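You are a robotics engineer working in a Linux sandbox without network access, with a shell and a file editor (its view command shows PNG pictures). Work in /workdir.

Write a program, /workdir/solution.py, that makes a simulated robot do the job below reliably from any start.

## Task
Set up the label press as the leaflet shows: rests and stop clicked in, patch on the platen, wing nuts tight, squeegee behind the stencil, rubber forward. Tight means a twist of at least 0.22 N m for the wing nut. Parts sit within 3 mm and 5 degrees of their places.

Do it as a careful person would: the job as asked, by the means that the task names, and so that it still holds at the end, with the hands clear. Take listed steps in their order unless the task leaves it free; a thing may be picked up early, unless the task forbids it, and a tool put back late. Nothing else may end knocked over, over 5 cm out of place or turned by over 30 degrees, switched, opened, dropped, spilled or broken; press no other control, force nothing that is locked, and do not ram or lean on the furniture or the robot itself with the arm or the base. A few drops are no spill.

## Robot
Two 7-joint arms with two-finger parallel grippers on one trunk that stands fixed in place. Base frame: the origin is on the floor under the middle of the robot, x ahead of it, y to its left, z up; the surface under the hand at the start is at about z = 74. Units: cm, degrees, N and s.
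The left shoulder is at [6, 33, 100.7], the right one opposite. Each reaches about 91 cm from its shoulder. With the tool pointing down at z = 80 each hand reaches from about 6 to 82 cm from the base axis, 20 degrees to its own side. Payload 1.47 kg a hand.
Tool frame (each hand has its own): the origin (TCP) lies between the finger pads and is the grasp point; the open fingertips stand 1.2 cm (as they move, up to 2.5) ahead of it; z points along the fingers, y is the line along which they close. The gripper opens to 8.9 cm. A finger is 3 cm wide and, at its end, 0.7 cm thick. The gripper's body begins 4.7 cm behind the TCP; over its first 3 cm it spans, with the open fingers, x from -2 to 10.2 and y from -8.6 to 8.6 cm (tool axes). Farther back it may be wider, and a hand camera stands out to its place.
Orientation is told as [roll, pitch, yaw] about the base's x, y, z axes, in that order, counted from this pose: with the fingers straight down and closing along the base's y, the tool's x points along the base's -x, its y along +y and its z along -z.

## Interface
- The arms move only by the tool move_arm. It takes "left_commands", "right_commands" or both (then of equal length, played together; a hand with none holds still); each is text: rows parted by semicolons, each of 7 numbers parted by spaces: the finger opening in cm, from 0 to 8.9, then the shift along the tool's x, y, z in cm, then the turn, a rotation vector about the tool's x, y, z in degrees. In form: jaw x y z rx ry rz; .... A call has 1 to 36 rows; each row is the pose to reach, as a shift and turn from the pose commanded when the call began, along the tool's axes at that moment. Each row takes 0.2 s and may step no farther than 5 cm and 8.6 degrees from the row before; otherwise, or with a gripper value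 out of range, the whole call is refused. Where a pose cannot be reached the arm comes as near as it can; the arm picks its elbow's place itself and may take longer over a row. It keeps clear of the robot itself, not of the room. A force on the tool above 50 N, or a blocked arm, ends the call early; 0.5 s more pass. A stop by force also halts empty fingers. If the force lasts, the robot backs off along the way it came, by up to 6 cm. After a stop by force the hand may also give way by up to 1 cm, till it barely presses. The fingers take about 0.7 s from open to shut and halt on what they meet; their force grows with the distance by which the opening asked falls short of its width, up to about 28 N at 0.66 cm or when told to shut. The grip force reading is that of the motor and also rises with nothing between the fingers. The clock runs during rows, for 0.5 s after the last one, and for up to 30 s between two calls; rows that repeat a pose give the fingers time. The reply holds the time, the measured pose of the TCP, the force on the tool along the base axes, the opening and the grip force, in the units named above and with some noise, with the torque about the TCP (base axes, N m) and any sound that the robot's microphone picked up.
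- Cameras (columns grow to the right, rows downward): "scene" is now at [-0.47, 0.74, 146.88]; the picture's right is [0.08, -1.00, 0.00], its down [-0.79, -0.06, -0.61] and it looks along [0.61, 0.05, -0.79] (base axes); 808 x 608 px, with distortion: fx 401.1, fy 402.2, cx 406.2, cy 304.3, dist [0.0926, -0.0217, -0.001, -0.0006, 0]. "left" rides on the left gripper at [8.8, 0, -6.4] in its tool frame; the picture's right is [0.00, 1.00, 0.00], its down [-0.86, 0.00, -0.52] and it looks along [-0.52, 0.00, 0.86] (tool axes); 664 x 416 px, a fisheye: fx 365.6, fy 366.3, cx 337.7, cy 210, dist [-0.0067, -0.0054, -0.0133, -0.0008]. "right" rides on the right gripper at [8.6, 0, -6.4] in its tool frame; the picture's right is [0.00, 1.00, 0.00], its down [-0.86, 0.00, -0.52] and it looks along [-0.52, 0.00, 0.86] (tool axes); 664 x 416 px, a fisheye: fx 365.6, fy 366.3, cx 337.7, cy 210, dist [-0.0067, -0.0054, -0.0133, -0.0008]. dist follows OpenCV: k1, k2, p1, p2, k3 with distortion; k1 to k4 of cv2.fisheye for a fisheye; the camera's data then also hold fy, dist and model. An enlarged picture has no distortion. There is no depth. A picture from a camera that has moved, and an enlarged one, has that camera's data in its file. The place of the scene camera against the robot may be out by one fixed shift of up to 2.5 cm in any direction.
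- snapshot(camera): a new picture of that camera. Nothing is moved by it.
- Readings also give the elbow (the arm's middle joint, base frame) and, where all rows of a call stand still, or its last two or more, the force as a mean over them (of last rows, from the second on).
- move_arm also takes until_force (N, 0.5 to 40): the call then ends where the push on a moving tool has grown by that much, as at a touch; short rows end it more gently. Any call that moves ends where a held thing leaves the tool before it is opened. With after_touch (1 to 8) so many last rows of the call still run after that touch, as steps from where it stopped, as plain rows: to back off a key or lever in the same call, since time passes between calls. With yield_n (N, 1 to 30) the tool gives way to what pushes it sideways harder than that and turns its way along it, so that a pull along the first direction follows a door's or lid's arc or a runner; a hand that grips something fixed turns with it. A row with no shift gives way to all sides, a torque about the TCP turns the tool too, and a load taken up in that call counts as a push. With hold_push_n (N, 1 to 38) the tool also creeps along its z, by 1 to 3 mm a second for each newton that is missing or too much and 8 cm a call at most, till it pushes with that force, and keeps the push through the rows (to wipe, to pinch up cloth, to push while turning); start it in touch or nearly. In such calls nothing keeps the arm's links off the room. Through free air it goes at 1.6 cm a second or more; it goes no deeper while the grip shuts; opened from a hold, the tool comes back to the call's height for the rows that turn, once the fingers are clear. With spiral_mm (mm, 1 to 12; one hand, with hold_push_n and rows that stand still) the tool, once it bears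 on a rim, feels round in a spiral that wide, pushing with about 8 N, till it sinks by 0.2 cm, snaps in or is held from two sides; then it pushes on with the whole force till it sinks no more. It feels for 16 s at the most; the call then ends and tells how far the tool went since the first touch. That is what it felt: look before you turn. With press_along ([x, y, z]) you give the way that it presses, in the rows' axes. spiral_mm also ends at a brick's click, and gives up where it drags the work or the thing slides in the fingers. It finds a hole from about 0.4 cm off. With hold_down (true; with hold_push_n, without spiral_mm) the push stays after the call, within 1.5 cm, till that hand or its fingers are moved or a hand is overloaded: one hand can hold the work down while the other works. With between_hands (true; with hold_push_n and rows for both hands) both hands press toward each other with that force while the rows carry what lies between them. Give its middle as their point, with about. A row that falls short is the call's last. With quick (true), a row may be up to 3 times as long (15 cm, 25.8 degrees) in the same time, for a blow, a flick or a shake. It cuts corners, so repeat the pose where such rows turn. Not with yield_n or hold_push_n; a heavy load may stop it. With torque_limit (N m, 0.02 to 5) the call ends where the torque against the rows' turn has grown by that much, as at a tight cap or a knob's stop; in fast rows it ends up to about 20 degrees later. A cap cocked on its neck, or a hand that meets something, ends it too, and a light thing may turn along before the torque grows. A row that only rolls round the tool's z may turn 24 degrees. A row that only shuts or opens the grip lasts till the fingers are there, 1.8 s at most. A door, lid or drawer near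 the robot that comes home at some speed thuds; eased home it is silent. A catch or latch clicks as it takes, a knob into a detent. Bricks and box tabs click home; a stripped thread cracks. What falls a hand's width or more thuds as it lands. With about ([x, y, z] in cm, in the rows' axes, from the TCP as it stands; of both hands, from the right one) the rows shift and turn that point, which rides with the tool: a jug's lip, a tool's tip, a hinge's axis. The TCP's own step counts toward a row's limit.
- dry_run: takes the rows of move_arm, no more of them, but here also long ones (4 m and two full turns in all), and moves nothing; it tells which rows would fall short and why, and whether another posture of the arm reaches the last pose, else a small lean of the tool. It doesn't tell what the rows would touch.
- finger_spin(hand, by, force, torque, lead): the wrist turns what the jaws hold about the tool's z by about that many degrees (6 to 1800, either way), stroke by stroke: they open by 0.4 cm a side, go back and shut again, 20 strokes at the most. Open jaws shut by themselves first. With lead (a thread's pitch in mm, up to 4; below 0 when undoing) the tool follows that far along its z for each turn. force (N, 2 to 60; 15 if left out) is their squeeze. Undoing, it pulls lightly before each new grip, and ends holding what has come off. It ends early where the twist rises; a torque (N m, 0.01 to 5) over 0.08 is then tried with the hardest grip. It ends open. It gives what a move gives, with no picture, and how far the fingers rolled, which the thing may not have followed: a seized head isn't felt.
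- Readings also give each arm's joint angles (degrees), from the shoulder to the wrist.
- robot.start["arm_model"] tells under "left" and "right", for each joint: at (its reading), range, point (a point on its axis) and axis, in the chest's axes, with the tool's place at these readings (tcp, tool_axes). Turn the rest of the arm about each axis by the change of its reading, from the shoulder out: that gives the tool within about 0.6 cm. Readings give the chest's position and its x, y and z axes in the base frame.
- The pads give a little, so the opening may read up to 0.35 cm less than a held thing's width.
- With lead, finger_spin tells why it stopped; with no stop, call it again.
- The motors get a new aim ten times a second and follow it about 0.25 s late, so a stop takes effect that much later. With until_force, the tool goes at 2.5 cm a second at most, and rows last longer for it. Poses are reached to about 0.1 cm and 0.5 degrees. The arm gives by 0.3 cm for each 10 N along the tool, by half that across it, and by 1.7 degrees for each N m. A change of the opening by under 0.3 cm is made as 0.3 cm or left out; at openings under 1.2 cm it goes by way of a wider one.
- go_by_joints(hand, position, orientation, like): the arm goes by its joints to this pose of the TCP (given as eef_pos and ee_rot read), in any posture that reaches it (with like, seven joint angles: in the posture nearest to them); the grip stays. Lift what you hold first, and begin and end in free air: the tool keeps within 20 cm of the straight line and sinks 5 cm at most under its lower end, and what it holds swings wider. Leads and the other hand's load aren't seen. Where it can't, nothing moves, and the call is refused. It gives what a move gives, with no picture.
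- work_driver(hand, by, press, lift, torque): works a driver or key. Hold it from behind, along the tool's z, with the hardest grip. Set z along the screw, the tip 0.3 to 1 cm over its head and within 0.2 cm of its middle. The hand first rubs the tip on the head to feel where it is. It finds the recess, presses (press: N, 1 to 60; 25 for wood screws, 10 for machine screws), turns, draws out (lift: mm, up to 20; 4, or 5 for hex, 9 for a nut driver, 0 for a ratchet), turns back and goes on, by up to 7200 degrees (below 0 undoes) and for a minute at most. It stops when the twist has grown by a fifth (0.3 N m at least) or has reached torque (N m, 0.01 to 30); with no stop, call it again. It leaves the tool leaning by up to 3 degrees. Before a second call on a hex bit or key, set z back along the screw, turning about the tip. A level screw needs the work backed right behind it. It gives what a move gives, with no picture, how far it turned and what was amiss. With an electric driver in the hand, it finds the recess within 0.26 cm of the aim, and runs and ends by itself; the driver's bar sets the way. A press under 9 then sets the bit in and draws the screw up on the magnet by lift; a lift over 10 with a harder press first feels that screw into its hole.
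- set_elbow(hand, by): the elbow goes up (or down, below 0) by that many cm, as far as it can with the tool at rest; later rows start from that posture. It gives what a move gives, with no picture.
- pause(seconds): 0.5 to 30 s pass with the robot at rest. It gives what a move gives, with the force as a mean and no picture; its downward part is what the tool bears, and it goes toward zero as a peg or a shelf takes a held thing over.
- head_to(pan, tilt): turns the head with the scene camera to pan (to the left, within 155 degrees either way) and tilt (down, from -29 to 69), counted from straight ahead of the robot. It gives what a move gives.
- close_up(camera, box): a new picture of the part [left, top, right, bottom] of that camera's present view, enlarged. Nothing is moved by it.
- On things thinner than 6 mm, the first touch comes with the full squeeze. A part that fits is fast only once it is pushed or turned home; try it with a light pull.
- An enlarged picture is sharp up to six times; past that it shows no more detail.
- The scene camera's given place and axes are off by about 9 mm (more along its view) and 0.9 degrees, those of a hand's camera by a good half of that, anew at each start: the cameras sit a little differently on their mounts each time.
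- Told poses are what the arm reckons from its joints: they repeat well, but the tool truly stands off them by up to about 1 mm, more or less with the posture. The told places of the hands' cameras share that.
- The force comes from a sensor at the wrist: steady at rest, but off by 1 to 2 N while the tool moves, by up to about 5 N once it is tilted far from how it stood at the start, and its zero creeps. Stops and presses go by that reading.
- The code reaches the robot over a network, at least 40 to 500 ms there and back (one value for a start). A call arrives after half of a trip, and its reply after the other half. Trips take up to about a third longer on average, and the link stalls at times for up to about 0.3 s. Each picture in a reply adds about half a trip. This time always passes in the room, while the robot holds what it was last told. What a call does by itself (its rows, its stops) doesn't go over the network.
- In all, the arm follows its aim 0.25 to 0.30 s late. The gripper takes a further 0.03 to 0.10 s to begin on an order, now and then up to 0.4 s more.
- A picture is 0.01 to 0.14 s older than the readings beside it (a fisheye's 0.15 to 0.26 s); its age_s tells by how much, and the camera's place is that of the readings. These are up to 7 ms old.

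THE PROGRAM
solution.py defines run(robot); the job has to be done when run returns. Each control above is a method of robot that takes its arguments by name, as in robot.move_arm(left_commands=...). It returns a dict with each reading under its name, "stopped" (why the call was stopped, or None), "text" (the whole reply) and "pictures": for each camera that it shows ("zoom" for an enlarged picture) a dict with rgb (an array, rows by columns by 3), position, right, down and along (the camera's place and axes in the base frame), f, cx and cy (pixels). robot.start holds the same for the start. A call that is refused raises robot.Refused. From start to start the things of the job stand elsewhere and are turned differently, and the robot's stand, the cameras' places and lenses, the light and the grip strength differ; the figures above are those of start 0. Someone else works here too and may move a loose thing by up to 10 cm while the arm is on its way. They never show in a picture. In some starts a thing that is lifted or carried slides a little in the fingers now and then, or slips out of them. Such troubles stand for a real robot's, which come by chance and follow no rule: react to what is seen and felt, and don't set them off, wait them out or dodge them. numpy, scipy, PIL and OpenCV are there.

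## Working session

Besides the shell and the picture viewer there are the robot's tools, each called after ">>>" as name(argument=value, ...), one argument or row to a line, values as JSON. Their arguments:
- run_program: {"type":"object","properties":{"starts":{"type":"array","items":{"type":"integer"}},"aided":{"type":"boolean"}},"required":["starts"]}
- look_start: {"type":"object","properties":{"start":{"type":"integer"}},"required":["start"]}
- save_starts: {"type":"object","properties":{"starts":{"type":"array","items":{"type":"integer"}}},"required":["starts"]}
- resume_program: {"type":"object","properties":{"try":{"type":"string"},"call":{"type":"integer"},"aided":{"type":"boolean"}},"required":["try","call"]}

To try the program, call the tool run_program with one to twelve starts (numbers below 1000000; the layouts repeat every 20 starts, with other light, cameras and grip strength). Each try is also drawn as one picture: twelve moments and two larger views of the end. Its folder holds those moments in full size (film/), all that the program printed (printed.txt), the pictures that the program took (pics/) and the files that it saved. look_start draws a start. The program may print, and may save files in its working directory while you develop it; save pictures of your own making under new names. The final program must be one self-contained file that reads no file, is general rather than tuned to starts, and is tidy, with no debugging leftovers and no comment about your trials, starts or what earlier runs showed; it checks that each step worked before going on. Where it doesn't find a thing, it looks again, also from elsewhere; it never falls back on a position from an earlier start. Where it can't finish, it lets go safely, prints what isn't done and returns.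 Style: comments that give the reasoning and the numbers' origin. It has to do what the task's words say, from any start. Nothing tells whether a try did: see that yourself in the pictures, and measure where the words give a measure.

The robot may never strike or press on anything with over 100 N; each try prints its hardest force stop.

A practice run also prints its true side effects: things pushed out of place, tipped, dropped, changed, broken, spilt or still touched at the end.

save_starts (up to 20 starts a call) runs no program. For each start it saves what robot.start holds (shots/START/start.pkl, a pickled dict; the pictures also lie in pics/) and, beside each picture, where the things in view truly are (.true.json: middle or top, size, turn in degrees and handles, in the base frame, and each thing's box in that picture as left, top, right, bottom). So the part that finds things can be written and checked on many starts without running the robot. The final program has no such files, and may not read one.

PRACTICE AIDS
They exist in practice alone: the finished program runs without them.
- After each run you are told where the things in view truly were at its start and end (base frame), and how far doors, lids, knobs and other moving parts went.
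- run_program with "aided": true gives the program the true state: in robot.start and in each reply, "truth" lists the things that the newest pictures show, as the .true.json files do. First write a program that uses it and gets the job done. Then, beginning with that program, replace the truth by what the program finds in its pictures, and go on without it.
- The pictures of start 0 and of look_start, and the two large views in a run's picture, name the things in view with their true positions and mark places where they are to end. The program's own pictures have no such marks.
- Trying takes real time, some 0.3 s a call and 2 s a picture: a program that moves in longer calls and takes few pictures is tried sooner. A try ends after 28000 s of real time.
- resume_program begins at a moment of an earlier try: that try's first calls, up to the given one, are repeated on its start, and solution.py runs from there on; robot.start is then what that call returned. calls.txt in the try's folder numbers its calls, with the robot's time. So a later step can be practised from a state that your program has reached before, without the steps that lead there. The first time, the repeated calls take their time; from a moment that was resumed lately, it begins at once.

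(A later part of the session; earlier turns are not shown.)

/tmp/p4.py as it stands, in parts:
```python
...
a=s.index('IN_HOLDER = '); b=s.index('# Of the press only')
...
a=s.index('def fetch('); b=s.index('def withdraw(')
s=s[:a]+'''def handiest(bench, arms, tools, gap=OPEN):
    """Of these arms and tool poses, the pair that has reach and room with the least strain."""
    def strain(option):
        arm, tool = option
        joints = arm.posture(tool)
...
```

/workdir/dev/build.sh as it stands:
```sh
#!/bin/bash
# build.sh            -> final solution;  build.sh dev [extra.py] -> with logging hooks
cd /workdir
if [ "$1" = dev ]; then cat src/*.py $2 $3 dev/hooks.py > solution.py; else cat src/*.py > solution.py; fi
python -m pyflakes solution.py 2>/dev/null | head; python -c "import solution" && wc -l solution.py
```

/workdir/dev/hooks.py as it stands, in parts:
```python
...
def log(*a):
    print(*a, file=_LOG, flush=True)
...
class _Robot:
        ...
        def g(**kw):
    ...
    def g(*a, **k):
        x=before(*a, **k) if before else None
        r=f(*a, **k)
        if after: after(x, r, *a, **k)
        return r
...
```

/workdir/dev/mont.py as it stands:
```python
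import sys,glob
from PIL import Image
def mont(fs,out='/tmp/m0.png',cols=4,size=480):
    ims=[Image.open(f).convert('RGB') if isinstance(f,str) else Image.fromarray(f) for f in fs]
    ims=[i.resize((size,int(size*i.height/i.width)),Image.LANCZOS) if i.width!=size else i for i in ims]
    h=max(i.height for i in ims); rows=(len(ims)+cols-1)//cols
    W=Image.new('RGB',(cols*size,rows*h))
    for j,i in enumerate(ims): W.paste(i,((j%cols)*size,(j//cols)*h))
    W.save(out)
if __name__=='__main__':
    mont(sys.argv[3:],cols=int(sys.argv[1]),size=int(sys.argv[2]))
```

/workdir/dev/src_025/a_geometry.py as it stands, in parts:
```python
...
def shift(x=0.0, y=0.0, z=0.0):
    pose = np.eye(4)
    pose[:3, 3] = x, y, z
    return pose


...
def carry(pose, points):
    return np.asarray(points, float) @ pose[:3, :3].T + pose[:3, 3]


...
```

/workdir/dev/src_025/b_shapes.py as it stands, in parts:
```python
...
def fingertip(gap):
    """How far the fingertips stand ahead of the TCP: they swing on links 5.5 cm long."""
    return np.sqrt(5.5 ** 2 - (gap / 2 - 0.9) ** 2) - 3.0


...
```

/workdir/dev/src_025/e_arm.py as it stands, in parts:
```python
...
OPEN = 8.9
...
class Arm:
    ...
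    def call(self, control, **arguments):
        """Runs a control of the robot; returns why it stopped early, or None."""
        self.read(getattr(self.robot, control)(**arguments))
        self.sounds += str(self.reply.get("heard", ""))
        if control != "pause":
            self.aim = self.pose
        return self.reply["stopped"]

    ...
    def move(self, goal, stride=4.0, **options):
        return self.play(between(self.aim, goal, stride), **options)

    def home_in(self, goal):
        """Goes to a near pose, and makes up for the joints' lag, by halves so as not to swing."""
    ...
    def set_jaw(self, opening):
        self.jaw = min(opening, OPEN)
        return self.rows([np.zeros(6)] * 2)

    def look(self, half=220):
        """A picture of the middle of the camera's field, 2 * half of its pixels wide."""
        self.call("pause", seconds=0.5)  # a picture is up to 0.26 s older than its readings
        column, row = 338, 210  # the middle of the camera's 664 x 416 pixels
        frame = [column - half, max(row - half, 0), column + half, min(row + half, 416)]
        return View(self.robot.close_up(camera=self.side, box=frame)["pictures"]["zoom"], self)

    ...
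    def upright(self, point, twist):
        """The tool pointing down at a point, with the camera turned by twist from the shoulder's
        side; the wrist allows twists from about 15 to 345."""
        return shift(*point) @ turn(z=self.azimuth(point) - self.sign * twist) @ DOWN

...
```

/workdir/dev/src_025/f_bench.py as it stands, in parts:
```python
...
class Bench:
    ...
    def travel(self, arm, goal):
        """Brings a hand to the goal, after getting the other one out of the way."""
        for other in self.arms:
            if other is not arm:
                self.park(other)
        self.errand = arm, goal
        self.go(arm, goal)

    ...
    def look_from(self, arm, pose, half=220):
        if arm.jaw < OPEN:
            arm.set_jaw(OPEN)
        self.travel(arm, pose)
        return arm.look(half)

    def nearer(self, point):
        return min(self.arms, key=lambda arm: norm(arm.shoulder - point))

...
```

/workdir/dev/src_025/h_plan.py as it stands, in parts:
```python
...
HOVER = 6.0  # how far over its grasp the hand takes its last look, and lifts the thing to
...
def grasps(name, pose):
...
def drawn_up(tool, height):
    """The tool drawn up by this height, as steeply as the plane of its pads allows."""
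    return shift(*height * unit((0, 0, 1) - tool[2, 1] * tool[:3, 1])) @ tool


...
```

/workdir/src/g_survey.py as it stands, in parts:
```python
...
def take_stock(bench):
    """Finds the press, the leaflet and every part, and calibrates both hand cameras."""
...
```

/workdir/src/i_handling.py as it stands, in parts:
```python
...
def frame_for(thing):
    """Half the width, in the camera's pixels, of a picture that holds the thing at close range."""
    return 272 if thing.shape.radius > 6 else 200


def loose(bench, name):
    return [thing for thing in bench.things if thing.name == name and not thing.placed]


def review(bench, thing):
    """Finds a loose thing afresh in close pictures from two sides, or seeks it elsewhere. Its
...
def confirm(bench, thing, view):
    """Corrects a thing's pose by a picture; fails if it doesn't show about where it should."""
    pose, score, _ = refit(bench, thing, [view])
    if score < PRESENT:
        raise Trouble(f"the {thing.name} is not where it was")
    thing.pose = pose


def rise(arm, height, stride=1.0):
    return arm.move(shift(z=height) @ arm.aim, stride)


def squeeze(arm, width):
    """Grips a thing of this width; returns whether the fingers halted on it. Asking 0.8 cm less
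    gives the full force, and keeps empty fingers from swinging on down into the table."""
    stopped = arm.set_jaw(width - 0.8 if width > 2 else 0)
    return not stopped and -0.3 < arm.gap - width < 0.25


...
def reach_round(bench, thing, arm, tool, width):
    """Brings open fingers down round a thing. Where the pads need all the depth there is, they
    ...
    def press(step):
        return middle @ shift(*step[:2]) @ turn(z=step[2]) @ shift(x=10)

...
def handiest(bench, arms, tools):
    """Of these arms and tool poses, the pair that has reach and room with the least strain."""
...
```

>>> run_program(
  starts=[710,711,712,713,714,715,716,717,718,719],
)

```text
start 710: the program ran to its end; ended at 1584 s after 908 calls; force stops 0; side effects: none; picture: runs/028_start710/film.png
truly, at the start (base frame, cm): white platen middle [35.2, 39.4, 75.1], turned -102.0 degrees; black patch middle [36.2, -25.9, 75.8], turned -88.0 degrees; orange spacer middle [24.3, 1.9, 74.4], turned 81.0 degrees; orange spacer middle [59.1, -2.7, 74.4], turned -160.0 degrees; violet label screen middle [55.3, 47.3, 74.9], turned -153.0 degrees; clamp bar middle [26.8, 31.4, 74.5], turned 89.0 degrees; label squeegee middle [29.2, -13.4, 74.8], turned 34.0 degrees; red screen rest middle [49.6, -9.2, 76.6], turned -53.0 degrees; red screen rest middle [52.6, -13.2, 76.6], turned -53.0 degrees; yellow side stop middle [55.6, -17.2, 77.4], turned -53.0 degrees; wing nut middle [40.0, -5.9, 74.9], turned -64.0 degrees; wing nut middle [49.4, -2.2, 74.9], turned 98.0 degrees; blue hinge plate middle [54.1, 15.0, 79.3], turned to 70.0 degrees (shut 0.0, open 70.0); stop holder middle [52.6, -13.2, 75.0], turned -53.0 degrees; patch rest middle [36.2, -25.9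, 74.8], turned -88.0 degrees; press leaflet middle [72.8, 7.8, 87.3], turned -87.0 degrees
truly, at the end (base frame, cm): white platen middle [39.5, 15.0, 76.9], turned 90.0 degrees; black patch middle [39.5, 14.9, 77.8], turned -90.0 degrees; orange spacer middle [50.6, 20.4, 77.9], turned 112.0 degrees; orange spacer middle [50.6, 9.4, 77.9], turned -158.0 degrees; violet label screen middle [42.7, 15.0, 79.2], turned -90.0 degrees; clamp bar middle [50.7, 14.9, 80.6], turned 90.0 degrees; label squeegee middle [45.5, 14.9, 79.3], turned 90.0 degrees; red screen rest middle [33.8, 22.0, 76.4], turned -26.0 degrees; red screen rest middle [33.8, 8.0, 76.4], turned -21.0 degrees; yellow side stop middle [45.0, 4.0, 77.2], turned -36.0 degrees; wing nut middle [50.6, 20.5, 82.2], turned -163.0 degrees; wing nut middle [50.6, 9.5, 82.2], turned -96.0 degrees; patch rest middle [36.2, -25.9, 74.8], turned -88.0 degrees; blue hinge plate middle [52.5, 15.0, 77.5], turned to -0.0 degrees (shut 0.0, open 70.0)
truly, parts that move: blue hinge plate turns from 0 (shut) to 70 (open) degrees: 70 at the start, -0 to 70 on the way, -0 at the end
tighten a wing nut on the right stud: the left hand has no clear way to [ 28.  42. 100.]
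The press is set up.

start 711: the program ran to its end; ended at 1894 s after 958 calls; force stops 0; side effects: none; picture: runs/028_start711/film.png
truly, at the start (base frame, cm): white platen middle [40.6, 26.8, 75.1], turned 98.0 degrees; black patch middle [36.8, -39.2, 75.8], turned -115.0 degrees; orange spacer middle [66.7, -19.0, 74.4], turned -156.0 degrees; orange spacer middle [65.7, -12.7, 74.4], turned 88.0 degrees; violet label screen middle [56.5, 32.6, 74.9], turned -88.0 degrees; clamp bar middle [31.9, 25.1, 74.5], turned -88.0 degrees; label squeegee middle [38.7, -25.7, 74.8], turned 105.0 degrees; red screen rest middle [58.7, -20.4, 76.6], turned -89.0 degrees; red screen rest middle [58.7, -25.4, 76.6], turned -89.0 degrees; yellow side stop middle [58.8, -30.4, 77.4], turned -89.0 degrees; wing nut middle [53.6, -23.8, 75.1], turned -76.0 degrees; wing nut middle [47.4, -22.8, 74.9], turned 76.0 degrees; stop holder middle [58.7, -25.4, 75.0], turned -89.0 degrees; blue hinge plate middle [59.1, 0.0, 79.3], turned to 70.0 degrees (shut 0.0, open 70.0); patch rest middle [36.8, -39.2, 74.8], turned -115.0 degrees; press leaflet middle [79.8, 6.8, 87.3], turned -93.0 degrees
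truly, at the end (base frame, cm): white platen middle [44.5, 0.0, 76.9], turned 90.0 degrees; black patch middle [44.4, -0.1, 77.8], turned -91.0 degrees; orange spacer middle [55.6, 5.5, 77.9], turned -125.0 degrees; orange spacer middle [55.6, -5.6, 77.9], turned 145.0 degrees; violet label screen middle [47.7, 0.0, 79.2], turned -90.0 degrees; clamp bar middle [55.6, 0.0, 80.6], turned -90.0 degrees; label squeegee middle [50.4, 0.0, 79.3], turned 90.0 degrees; red screen rest middle [38.8, 7.0, 76.4], turned -57.0 degrees; red screen rest middle [38.8, -7.0, 76.4], turned -52.0 degrees; yellow side stop middle [50.0, -11.0, 77.2], turned -65.0 degrees; wing nut middle [55.6, 5.5, 82.2], turned 76.0 degrees; wing nut middle [55.6, -5.5, 82.2], turned -180.0 degrees; patch rest middle [36.8, -39.3, 74.8], turned -115.0 degrees; stop holder middle [58.7, -25.4, 75.0], turned -89.0 degrees
truly, parts that move: blue hinge plate turns from 0 (shut) to 70 (open) degrees: 70 at the start, -0 to 70 on the way, -0 at the end
lay the patch on the platen: the patch slipped out of the fingers
tighten a wing nut on the right stud: the nut is not where it was
lay the squeegee behind the stencil: the right hand did not get to [50. -0. 86.]: stopped in row 7 (right hand): the held thing left the tool; the commanded pose is now the measured one
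The press is set up.

start 712: the program ran to its end; ended at 1764 s after 872 calls; force stops 0; side effects: none; picture: runs/028_start712/film.png
truly, at the start (base frame, cm): white platen middle [37.6, 18.0, 75.1], turned 94.0 degrees; black patch middle [36.2, -41.6, 75.8], turned -87.0 degrees; orange spacer middle [51.8, -50.9, 74.4], turned -85.0 degrees; orange spacer middle [50.8, -22.8, 74.4], turned 179.0 degrees; violet label screen middle [55.6, 21.5, 74.9], turned -120.0 degrees; clamp bar middle [28.4, 23.9, 74.5], turned -78.0 degrees; label squeegee middle [26.5, -30.4, 74.8], turned 115.0 degrees; red screen rest middle [54.6, -30.9, 76.6], turned -111.0 degrees; red screen rest middle [52.8, -35.6, 76.6], turned -111.0 degrees; yellow side stop middle [51.0, -40.2, 77.4], turned -111.0 degrees; wing nut middle [42.1, -24.9, 74.9], turned 130.0 degrees; wing nut middle [44.4, -35.1, 75.1], turned -70.0 degrees; blue hinge plate middle [54.1, -5.0, 79.3], turned to 70.0 degrees (shut 0.0, open 70.0); patch rest middle [36.2, -41.6, 74.8], turned -87.0 degrees; stop holder middle [52.8, -35.6, 75.0], turned -111.0 degrees; press leaflet middle [73.6, -15.9, 87.3], turned -82.0 degrees
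truly, at the end (base frame, cm): white platen middle [39.5, -5.0, 76.9], turned 90.0 degrees; black patch middle [39.5, -5.0, 77.8], turned 90.0 degrees; orange spacer middle [50.6, 0.5, 77.9], turned -24.0 degrees; orange spacer middle [50.6, -10.6, 77.9], turned -138.0 degrees; violet label screen middle [42.7, -5.1, 79.2], turned -90.0 degrees; clamp bar middle [50.7, -5.1, 80.6], turned -90.0 degrees; label squeegee middle [45.3, -4.9, 79.3], turned 90.0 degrees; red screen rest middle [33.8, 2.0, 76.4], turned -43.0 degrees; red screen rest middle [33.8, -12.0, 76.4], turned -69.0 degrees; yellow side stop middle [45.0, -16.0, 77.2], turned -68.0 degrees; wing nut middle [50.6, 0.5, 82.2], turned -11.0 degrees; wing nut middle [50.6, -10.5, 82.2], turned 58.0 degrees; patch rest middle [36.2, -41.6, 74.8], turned -87.0 degrees; stop holder middle [52.8, -35.6, 75.0], turned -111.0 degrees
truly, parts that move: blue hinge plate turns from 0 (shut) to 70 (open) degrees: 70 at the start, -0 to 70 on the way, -0 at the end
tighten a wing nut on the left stud: the nut did not come up
The press is set up.

start 713: the program ran to its end; ended at 1749 s after 890 calls; force stops 0; side effects: none; picture: runs/028_start713/film.png
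truly, at the start (base frame, cm): white platen middle [33.0, 37.5, 75.1], turned -87.0 degrees; black patch middle [42.8, -32.0, 75.8], turned -92.0 degrees; orange spacer middle [34.2, -29.3, 74.4], turned 10.0 degrees; orange spacer middle [57.7, -11.7, 74.4], turned -127.0 degrees; violet label screen middle [49.9, 44.3, 74.9], turned 88.0 degrees; clamp bar middle [25.9, 28.6, 74.5], turned -92.0 degrees; label squeegee middle [31.2, -15.2, 74.8], turned -176.0 degrees; red screen rest middle [55.5, -21.1, 76.6], turned -101.0 degrees; red screen rest middle [54.5, -26.0, 76.6], turned -101.0 degrees; yellow side stop middle [53.5, -30.9, 77.4], turned -101.0 degrees; wing nut middle [43.0, -15.0, 74.9], turned 35.0 degrees; wing nut middle [30.6, -23.6, 74.9], turned -128.0 degrees; patch rest middle [42.8, -32.0, 74.8], turned -92.0 degrees; blue hinge plate middle [54.1, 5.0, 79.3], turned to 70.0 degrees (shut 0.0, open 70.0); stop holder middle [54.5, -26.0, 75.0], turned -101.0 degrees
truly, at the end (base frame, cm): white platen middle [39.5, 5.0, 76.9], turned 90.0 degrees; black patch middle [39.5, 4.9, 77.8], turned -90.0 degrees; orange spacer middle [50.6, 10.6, 77.9], turned 38.0 degrees; orange spacer middle [50.6, -0.5, 77.9], turned -150.0 degrees; violet label screen middle [42.7, 5.0, 79.2], turned -90.0 degrees; clamp bar middle [50.7, 5.0, 80.6], turned -90.0 degrees; label squeegee middle [45.4, 5.1, 79.3], turned 90.0 degrees; red screen rest middle [33.8, 12.0, 76.4], turned -56.0 degrees; red screen rest middle [33.8, -2.0, 76.4], turned -40.0 degrees; yellow side stop middle [45.0, -6.0, 77.2], turned -59.0 degrees; wing nut middle [50.6, -0.5, 82.2], turned -110.0 degrees; wing nut middle [50.6, 10.5, 82.2], turned -102.0 degrees; patch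 rest middle [42.9, -32.0, 74.8], turned -92.0 degrees; stop holder middle [54.5, -26.0, 75.0], turned -101.0 degrees
truly, parts that move: blue hinge plate turns from 0 (shut) to 70 (open) degrees: 70 at the start, -0 to 70 on the way, -0 at the end
tighten a wing nut on the left stud: the fingers shut to 3.4 cm where the nut was
lay the squeegee behind the stencil: the fingers shut to 3.45 cm where the squeegee was
The press is set up.

start 714: the program ran to its end; ended at 1382 s after 772 calls; force stops 0; side effects: none; picture: runs/028_start714/film.png
truly, at the start (base frame, cm): white platen middle [34.9, 28.6, 75.1], turned -100.0 degrees; black patch middle [30.5, -37.9, 75.8], turned -89.0 degrees; orange spacer middle [41.9, -25.1, 74.4], turned -109.0 degrees; orange spacer middle [56.4, -39.0, 74.4], turned -49.0 degrees; violet label screen middle [65.8, 36.5, 74.9], turned 151.0 degrees; clamp bar middle [27.2, 21.5, 74.5], turned -88.0 degrees; label squeegee middle [25.0, -22.2, 74.8], turned 82.0 degrees; red screen rest middle [51.6, -20.1, 76.6], turned -81.0 degrees; red screen rest middle [52.4, -25.0, 76.6], turned -81.0 degrees; yellow side stop middle [53.2, -29.9, 77.4], turned -81.0 degrees; wing nut middle [39.1, -17.9, 75.1], turned -90.0 degrees; wing nut middle [44.4, -19.0, 75.1], turned -80.0 degrees; blue hinge plate middle [54.1, 0.0, 79.3], turned to 70.0 degrees (shut 0.0, open 70.0); press leaflet middle [72.9, -4.3, 87.3], turned -106.0 degrees; stop holder middle [52.4, -25.0, 75.0], turned -81.0 degrees; patch rest middle [30.5, -37.9, 74.8], turned -89.0 degrees
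truly, at the end (base frame, cm): white platen middle [39.5, 0.0, 76.9], turned 90.0 degrees; black patch middle [39.5, 0.1, 77.8], turned 90.0 degrees; orange spacer middle [50.6, -5.6, 77.9], turned -85.0 degrees; orange spacer middle [50.6, 5.4, 77.9], turned -38.0 degrees; violet label screen middle [42.7, 0.0, 79.2], turned -90.0 degrees; clamp bar middle [50.6, -0.1, 80.6], turned -90.0 degrees; label squeegee middle [45.4, 0.0, 79.3], turned 90.0 degrees; red screen rest middle [33.8, 7.0, 76.4], turned -46.0 degrees; red screen rest middle [33.8, -7.0, 76.4], turned -59.0 degrees; yellow side stop middle [45.0, -11.0, 77.2], turned -40.0 degrees; wing nut middle [50.6, 5.5, 82.2], turned 77.0 degrees; wing nut middle [50.6, -5.5, 82.2], turned 71.0 degrees; patch rest middle [30.5, -37.9, 74.8], turned -89.0 degrees; stop holder middle [52.4, -25.0, 75.0], turned -81.0 degrees
truly, parts that move: blue hinge plate turns from 0 (shut) to 70 (open) degrees: 70 at the start, -0 to 70 on the way, -0 at the end
put a spacer on the right stud: the fingers shut to 1.59 cm where the spacer was
The press is set up.

start 715: the program ran to its end; ended at 1319 s after 760 calls; force stops 0; side effects: none; picture: runs/028_start715/film.png
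truly, at the start (base frame, cm): white platen middle [41.4, 36.3, 75.1], turned -106.0 degrees; black patch middle [35.4, -33.4, 75.8], turned -110.0 degrees; orange spacer middle [67.2, -26.8, 74.4], turned -108.0 degrees; orange spacer middle [26.4, -4.6, 74.4], turned -45.0 degrees; violet label screen middle [60.0, 41.3, 74.9], turned -178.0 degrees; clamp bar middle [24.6, 13.0, 74.5], turned -98.0 degrees; label squeegee middle [28.4, -19.1, 74.8], turned 74.0 degrees; red screen rest middle [53.8, -14.1, 76.6], turned -89.0 degrees; red screen rest middle [53.9, -19.1, 76.6], turned -89.0 degrees; yellow side stop middle [54.0, -24.1, 77.4], turned -89.0 degrees; wing nut middle [37.7, -16.6, 75.1], turned -64.0 degrees; wing nut middle [46.3, -24.5, 75.1], turned -105.0 degrees; blue hinge plate middle [54.1, 5.0, 79.3], turned to 70.0 degrees (shut 0.0, open 70.0); stop holder middle [53.9, -19.1, 75.0], turned -89.0 degrees; patch rest middle [35.4, -33.4, 74.8], turned -110.0 degrees; press leaflet middle [72.9, 1.3, 87.3], turned -82.0 degrees
truly, at the end (base frame, cm): white platen middle [39.5, 5.0, 76.9], turned 90.0 degrees; black patch middle [39.5, 4.8, 77.8], turned -90.0 degrees; orange spacer middle [50.6, 10.5, 77.9], turned -81.0 degrees; orange spacer middle [50.7, -0.5, 77.9], turned -74.0 degrees; violet label screen middle [42.6, 4.9, 79.2], turned -90.0 degrees; clamp bar middle [50.7, 4.9, 80.6], turned -90.0 degrees; label squeegee middle [45.5, 5.0, 79.3], turned 90.0 degrees; red screen rest middle [33.8, 12.0, 76.4], turned -44.0 degrees; red screen rest middle [33.8, -2.0, 76.4], turned -55.0 degrees; yellow side stop middle [45.0, -6.0, 77.2], turned -56.0 degrees; wing nut middle [50.6, -0.5, 82.2], turned 60.0 degrees; wing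 nut middle [50.6, 10.5, 82.2], turned 70.0 degrees; patch rest middle [35.4, -33.4, 74.8], turned -110.0 degrees; stop holder middle [53.9, -19.1, 75.0], turned -89.0 degrees
truly, parts that move: blue hinge plate turns from 0 (shut) to 70 (open) degrees: 70 at the start, -0 to 70 on the way, -0 at the end
The press is set up.

start 716: the program ran to its end; ended at 1507 s after 862 calls; force stops 0; side effects: none; picture: runs/028_start716/film.png
truly, at the start (base frame, cm): white platen middle [35.4, 37.9, 75.1], turned -93.0 degrees; black patch middle [44.1, -29.7, 75.8], turned -116.0 degrees; orange spacer middle [30.1, -29.9, 74.4], turned -174.0 degrees; orange spacer middle [66.3, -16.6, 74.4], turned -94.0 degrees; violet label screen middle [57.3, 50.0, 74.9], turned -16.0 degrees; clamp bar middle [37.0, 26.7, 74.5], turned -6.0 degrees; label squeegee middle [31.1, -9.0, 74.8], turned 85.0 degrees; red screen rest middle [56.7, -10.1, 76.6], turned -89.0 degrees; red screen rest middle [56.8, -15.1, 76.6], turned -89.0 degrees; yellow side stop middle [57.0, -20.1, 77.4], turned -89.0 degrees; wing nut middle [45.0, -10.1, 75.1], turned -66.0 degrees; wing nut middle [47.7, -18.6, 74.9], turned -160.0 degrees; patch rest middle [44.1, -29.7, 74.8], turned -116.0 degrees; blue hinge plate middle [59.1, 10.0, 79.3], turned to 70.0 degrees (shut 0.0, open 70.0); stop holder middle [56.8, -15.1, 75.0], turned -89.0 degrees
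truly, at the end (base frame, cm): white platen middle [44.5, 10.0, 76.9], turned 90.0 degrees; black patch middle [44.6, 9.9, 77.8], turned -90.0 degrees; orange spacer middle [55.6, 15.5, 77.9], turned -145.0 degrees; orange spacer middle [55.6, 4.6, 77.9], turned -151.0 degrees; violet label screen middle [47.7, 10.0, 79.2], turned -90.0 degrees; clamp bar middle [55.7, 10.0, 80.6], turned -90.0 degrees; label squeegee middle [50.4, 10.1, 79.3], turned 90.0 degrees; red screen rest middle [38.8, 17.0, 76.4], turned -65.0 degrees; red screen rest middle [38.8, 3.0, 76.4], turned -55.0 degrees; yellow side stop middle [50.0, -1.0, 77.2], turned -74.0 degrees; wing nut middle [55.6, 4.5, 82.2], turned -5.0 degrees; wing nut middle [55.6, 15.5, 82.2], turned 8.0 degrees; patch rest middle [44.1, -29.7, 74.8], turned -116.0 degrees
truly, parts that move: blue hinge plate turns from 0 (shut) to 70 (open) degrees: 70 at the start, -0 to 70 on the way, -0 at the end
tighten a wing nut on the right stud: the fingers shut to 3.35 cm where the nut was
The press is set up.

start 717: the program ran to its end; ended at 1749 s after 989 calls; force stops 0; side effects: none; picture: runs/028_start717/film.png
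truly, at the start (base frame, cm): white platen middle [44.6, 27.4, 75.1], turned -68.0 degrees; black patch middle [48.2, -36.9, 75.8], turned -75.0 degrees; orange spacer middle [51.9, -27.2, 74.4], turned -143.0 degrees; orange spacer middle [35.5, -10.1, 74.4], turned 20.0 degrees; violet label screen middle [70.3, 29.8, 74.9], turned -70.0 degrees; clamp bar middle [36.2, 7.8, 74.5], turned -84.0 degrees; label squeegee middle [37.3, -23.5, 74.8], turned 107.0 degrees; red screen rest middle [60.3, -19.8, 74.9], turned 10.0 degrees; red screen rest middle [62.7, -31.7, 76.6], turned -105.0 degrees; yellow side stop middle [61.4, -36.5, 77.4], turned -105.0 degrees; wing nut middle [48.9, -19.7, 75.1], turned -95.0 degrees; wing nut middle [54.1, -21.4, 74.9], turned -80.0 degrees; blue hinge plate middle [64.1, 0.0, 79.3], turned to 70.0 degrees (shut 0.0, open 70.0); patch rest middle [48.2, -36.9, 74.8], turned -75.0 degrees; stop holder middle [62.7, -31.7, 75.0], turned -105.0 degrees; press leaflet middle [81.7, -11.3, 87.3], turned -99.0 degrees
truly, at the end (base frame, cm): white platen middle [49.6, 0.0, 76.9], turned -90.0 degrees; black patch middle [49.4, 0.1, 77.8], turned 90.0 degrees; orange spacer middle [60.6, -5.6, 77.9], turned -144.0 degrees; orange spacer middle [60.6, 5.5, 77.9], turned 23.0 degrees; violet label screen middle [52.7, -0.1, 79.2], turned -90.0 degrees; clamp bar middle [60.7, -0.1, 80.6], turned -90.0 degrees; label squeegee middle [55.3, -0.1, 79.3], turned 90.0 degrees; red screen rest middle [43.8, -7.0, 76.4], turned -20.0 degrees; red screen rest middle [43.8, 7.0, 76.4], turned -57.0 degrees; yellow side stop middle [55.0, -11.0, 77.2], turned -65.0 degrees; wing nut middle [60.6, -5.5, 82.2], turned 56.0 degrees;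 wing nut middle [60.6, 5.5, 82.2], turned -172.0 degrees; patch rest middle [48.2, -36.9, 74.8], turned -75.0 degrees; stop holder middle [62.7, -31.7, 75.0], turned -105.0 degrees
truly, parts that move: blue hinge plate turns from 0 (shut) to 70 (open) degrees: 70 at the start, -0 to 70 on the way, -0 at the end
lay the patch on the platen: the patch doesn't show at its place
tighten a wing nut on the left stud: the nut is not where it was
lay the squeegee behind the stencil: the squeegee doesn't show at its place
The press is set up.

start 718: the program ran to its end; ended at 1688 s after 860 calls; force stops 0; side effects: none; picture: runs/028_start718/film.png
truly, at the start (base frame, cm): white platen middle [33.1, 35.7, 75.1], turned -100.0 degrees; black patch middle [45.1, -35.3, 75.8], turned -71.0 degrees; orange spacer middle [62.4, -15.0, 74.4], turned 163.0 degrees; orange spacer middle [65.9, -32.5, 74.4], turned 121.0 degrees; violet label screen middle [53.6, 39.6, 74.9], turned 117.0 degrees; clamp bar middle [26.5, 15.8, 74.5], turned 74.0 degrees; label squeegee middle [33.1, -28.2, 74.8], turned 149.0 degrees; red screen rest middle [51.6, -14.5, 76.6], turned -71.0 degrees; red screen rest middle [53.2, -19.3, 76.6], turned -71.0 degrees; yellow side stop middle [54.8, -24.0, 77.4], turned -71.0 degrees; wing nut middle [38.9, -16.3, 75.1], turned -108.0 degrees; wing nut middle [46.0, -26.0, 75.1], turned -103.0 degrees; blue hinge plate middle [54.1, 5.0, 79.3], turned to 70.0 degrees (shut 0.0, open 70.0); patch rest middle [45.1, -35.3, 74.8], turned -71.0 degrees; stop holder middle [53.2, -19.3, 75.0], turned -71.0 degrees
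truly, at the end (base frame, cm): white platen middle [39.5, 5.0, 76.9], turned 90.0 degrees; black patch middle [39.5, 5.1, 77.8], turned 90.0 degrees; orange spacer middle [50.6, -0.4, 77.9], turned 164.0 degrees; orange spacer middle [50.6, 10.6, 77.9], turned 156.0 degrees; violet label screen middle [42.7, 5.0, 79.2], turned -90.0 degrees; clamp bar middle [50.7, 5.0, 80.6], turned 90.0 degrees; label squeegee middle [45.3, 5.0, 79.3], turned 90.0 degrees; red screen rest middle [33.8, 12.0, 76.4], turned -33.0 degrees; red screen rest middle [33.8, -2.0, 76.4], turned -21.0 degrees; yellow side stop middle [45.0, -6.0, 77.2], turned -36.0 degrees; wing nut middle [50.6, -0.5, 82.2], turned 72.0 degrees; wing nut middle [50.6, 10.5, 82.2], turned 84.0 degrees; patch rest middle [45.1, -35.3, 74.8], turned -71.0 degrees; stop holder middle [53.2, -19.3, 75.0], turned -71.0 degrees
truly, parts that move: blue hinge plate turns from 0 (shut) to 70 (open) degrees: 70 at the start, -0 to 70 on the way, -0 at the end
lay the squeegee behind the stencil: the fingers shut to 3.43 cm where the squeegee was
lay the squeegee behind the stencil: the fingers shut to 3.4 cm where the squeegee was
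lay the squeegee behind the stencil: the squeegee doesn't show at its place
The press is set up.

start 719: the program ran to its end; ended at 1255 s after 745 calls; force stops 0; side effects: none; picture: runs/028_start719/film.png
truly, at the start (base frame, cm): white platen middle [34.3, 31.8, 75.1], turned -87.0 degrees; black patch middle [34.7, -39.1, 75.8], turned -96.0 degrees; orange spacer middle [24.5, -20.6, 74.4], turned 103.0 degrees; orange spacer middle [53.8, -38.3, 74.4], turned 160.0 degrees; violet label screen middle [50.1, 38.0, 74.9], turned -176.0 degrees; clamp bar middle [26.1, 11.5, 74.5], turned -103.0 degrees; label squeegee middle [33.2, -24.3, 74.8], turned 113.0 degrees; red screen rest middle [53.7, -22.6, 76.6], turned -110.0 degrees; red screen rest middle [52.0, -27.3, 76.6], turned -110.0 degrees; yellow side stop middle [50.4, -32.0, 77.4], turned -110.0 degrees; wing nut middle [39.8, -21.5, 75.1], turned -91.0 degrees; wing nut middle [44.0, -26.7, 75.1], turned -109.0 degrees; blue hinge plate middle [54.1, 0.0, 79.3], turned to 70.0 degrees (shut 0.0, open 70.0); patch rest middle [34.7, -39.1, 74.8], turned -96.0 degrees; stop holder middle [52.0, -27.3, 75.0], turned -110.0 degrees; press leaflet middle [71.3, -10.0, 87.3], turned -92.0 degrees
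truly, at the end (base frame, cm): white platen middle [39.5, 0.0, 76.9], turned -90.0 degrees; black patch middle [39.5, 0.0, 77.8], turned 90.0 degrees; orange spacer middle [50.6, -5.5, 77.9], turned 130.0 degrees; orange spacer middle [50.6, 5.6, 77.9], turned -142.0 degrees; violet label screen middle [42.7, -0.1, 79.2], turned -90.0 degrees; clamp bar middle [50.7, 0.0, 80.6], turned -90.0 degrees; label squeegee middle [45.5, 0.1, 79.3], turned 90.0 degrees; red screen rest middle [33.8, 7.0, 76.4], turned -55.0 degrees; red screen rest middle [33.8, -7.0, 76.4], turned -81.0 degrees; yellow side stop middle [45.0, -11.0, 77.2], turned -95.0 degrees; wing nut middle [50.6, -5.5, 82.2], turned 72.0 degrees; wing nut middle [50.6, 5.5, 82.2], turned 79.0 degrees; patch rest middle [34.7, -39.1, 74.8], turned -96.0 degrees; stop holder middle [52.0, -27.3, 75.0], turned -110.0 degrees
truly, parts that move: blue hinge plate turns from 0 (shut) to 70 (open) degrees: 70 at the start, -0 to 70 on the way, -0 at the end
The press is set up.
```

```bash
cd /workdir; for s in 713 718 717; do ls runs/028_start$s/pics | grep zoom.png | sed 's/_zoom.png//' | sort -n | tail -32 | tr '\n' ' '; echo; done; P=runs/028_start718/pics; python dev/mont.py 7 230 $(ls $P | grep zoom.png | sort -n | tail -28 | sed "s#^#$P/#")
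```

```text
558 564 568 574 582 681 686 690 705 711 716 722 730 738 747 752 756 761 767 774 870 874 880 894 899 904 916 922 928 941 945 949 
642 646 652 660 750 755 760 774 779 784 790 801 806 812 816 822 829 843 848 853 861 865 869 874 878 882 887 893 900 910 914 918 
769 773 777 783 792 799 813 817 822 827 833 839 937 942 946 952 959 970 974 979 985 989 994 1000 1004 1009 1015 1022 1028 1039 1043 1048 
```

View /tmp/m0.png

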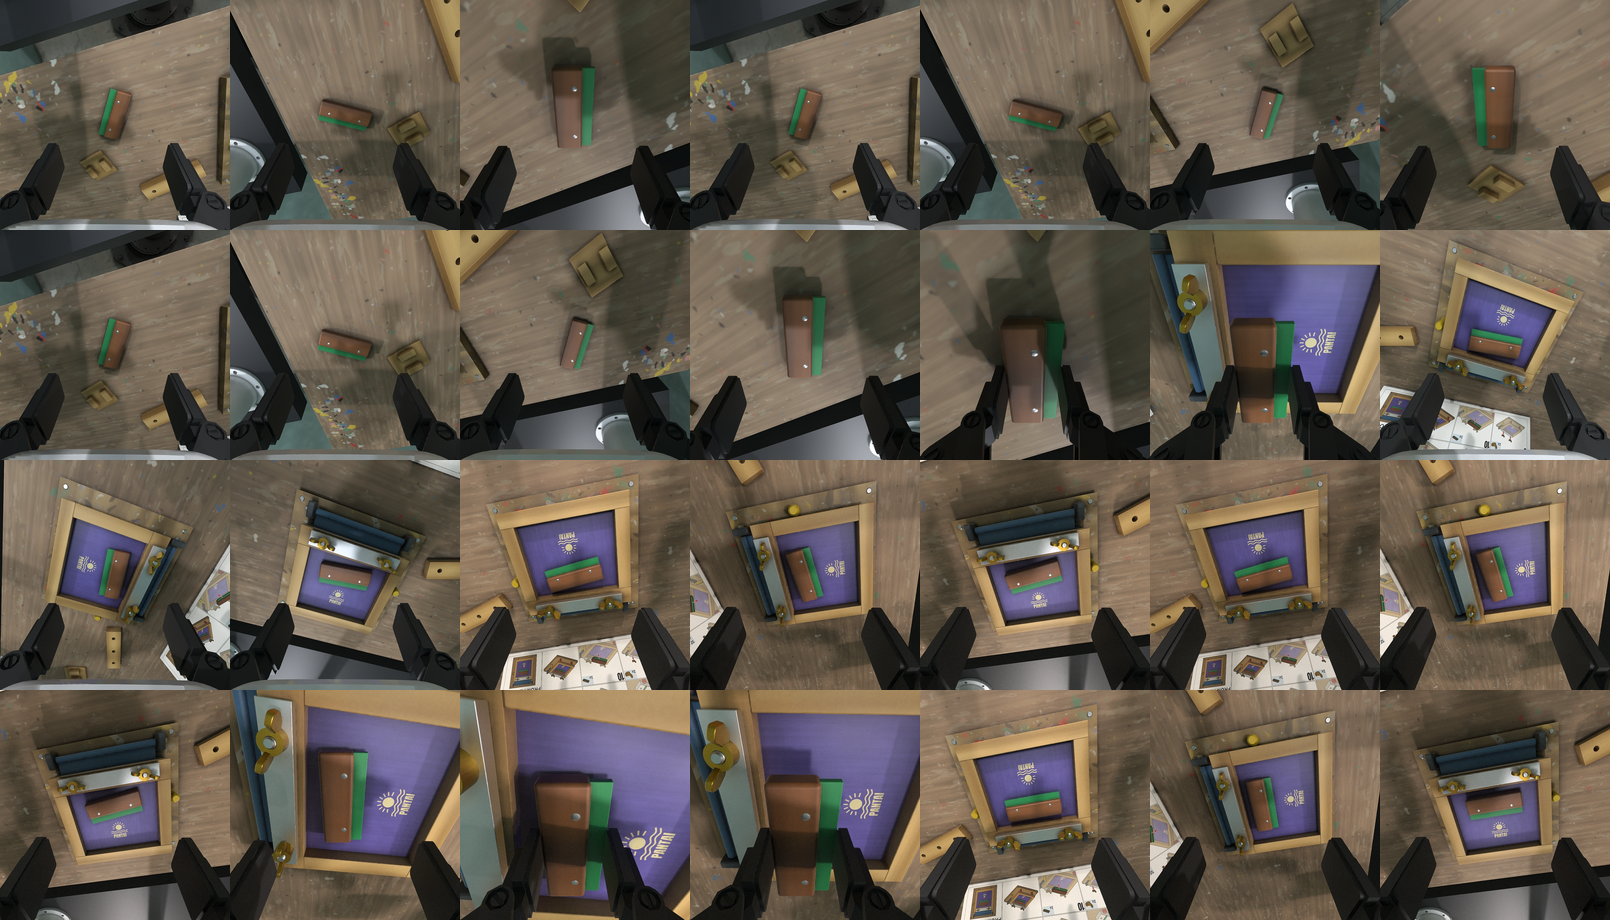

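View /workdir/runs/028_start718/film.png

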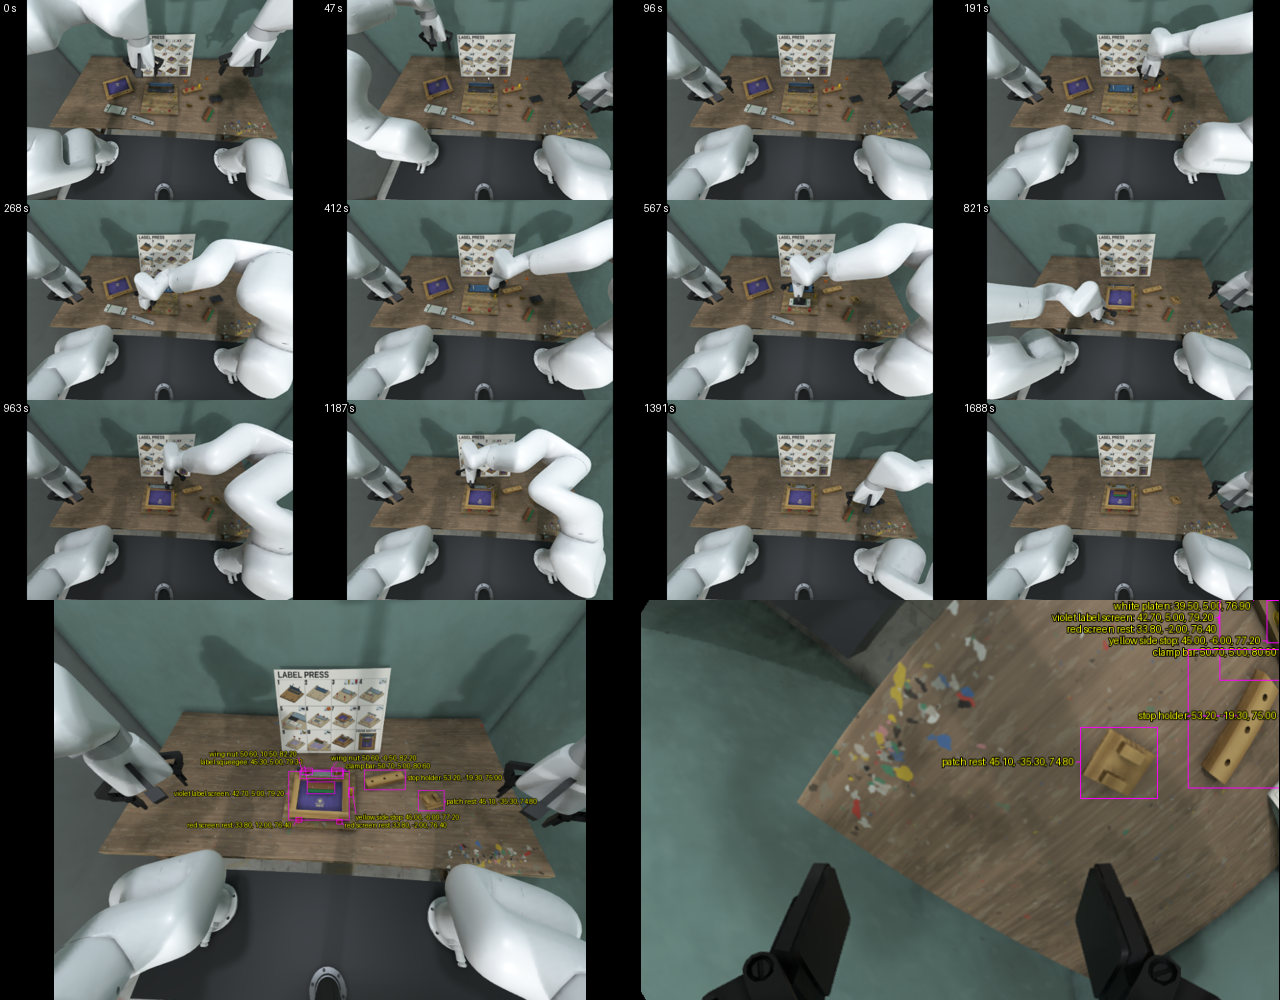

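```bash
cd /workdir; cat > dev/x11.py <<'E'

# ===== experiment: felt heights, and the squeegee's grasp window =====
def run(robot):
    bench = Bench(robot); take_stock(bench)
    log('RES level', bench.level, [a.press[2,3] for a in bench.arms])
    for arm in bench.arms:
        for spot, twist in (((-13,0,1.8),90),((-13,0,1.8),200),((-19,2,1.8),90)):
            tool = arm.upright(carry(bench.press, spot)+(0,0,fingertip(0)), twist)
            bench.travel(arm, shift(z=4)@tool); arm.set_jaw(0); arm.home_in(shift(z=1)@tool)
            t=arm.move(shift(z=-1)@tool, 0.1, until_force=3)
            z1=arm.pose[2,3]-fingertip(0)-1.8; f=arm.force[2]
            log('RES touch', arm.side, twist, 'z %.3f F %.1f gap %.2f'%(z1,f,arm.gap), bool(t)); rise(arm,4)
    thing = loose(bench,'squeegee')[0]; arm=bench.nearer(thing.middle)
    for h in (0.6,0.7,0.8,0.9,1.0):
        thing = review(bench, thing)
        gs=[g for g in grasps('squeegee',thing.pose) if g.cost==0]
        arm,tool=handiest(bench,[arm],[thing.pose@g.pose for g in gs]); g=[g for g in gs if np.allclose(thing.pose@g.pose,tool)][0]
        v=bench.look_from(arm, drawn_up(tool,HOVER), frame_for(thing)); confirm(bench,thing,v)
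        before=[e for e in v.truth if 'squeegee' in e['name']][0]
        tool=thing.pose@g.pose; tool[2,3]=74+h+fingertip(4.2)
        reach_round(bench,thing,arm,tool,4.2); ok=squeeze(arm,4.2); gap=arm.gap; z=arm.pose[2,3]-74-fingertip(4.2); F=arm.force.copy()
        up=None
        if ok:
            rise(arm,1.5,0.3); arm.call('pause',seconds=2); v=arm.look(); e=[e for e in v.truth if 'squeegee' in e['name']][0]; up=(arm.gap,e['centre'][2]-74.8-(arm.pose[2,3]-74-fingertip(4.2)-z),e['tilt'])
            arm.move(shift(z=-1.8)@arm.aim,0.15,until_force=4)
        arm.set_jaw(4.8); rise(arm,HOVER); arm.set_jaw(OPEN); v=arm.look(); after=[e for e in v.truth if 'squeegee' in e['name']][0]
        log('RES grasp',h,'tips %.2f'%z,ok,gap,F,'up',up,'moved',np.array(after['centre'])-before['centre'],{k:(before[k],after[k]) for k in after if 'turn' in k or 'yaw' in k})
E
dev/build.sh dev dev/x11.py
```

```text
2123 solution.py
```

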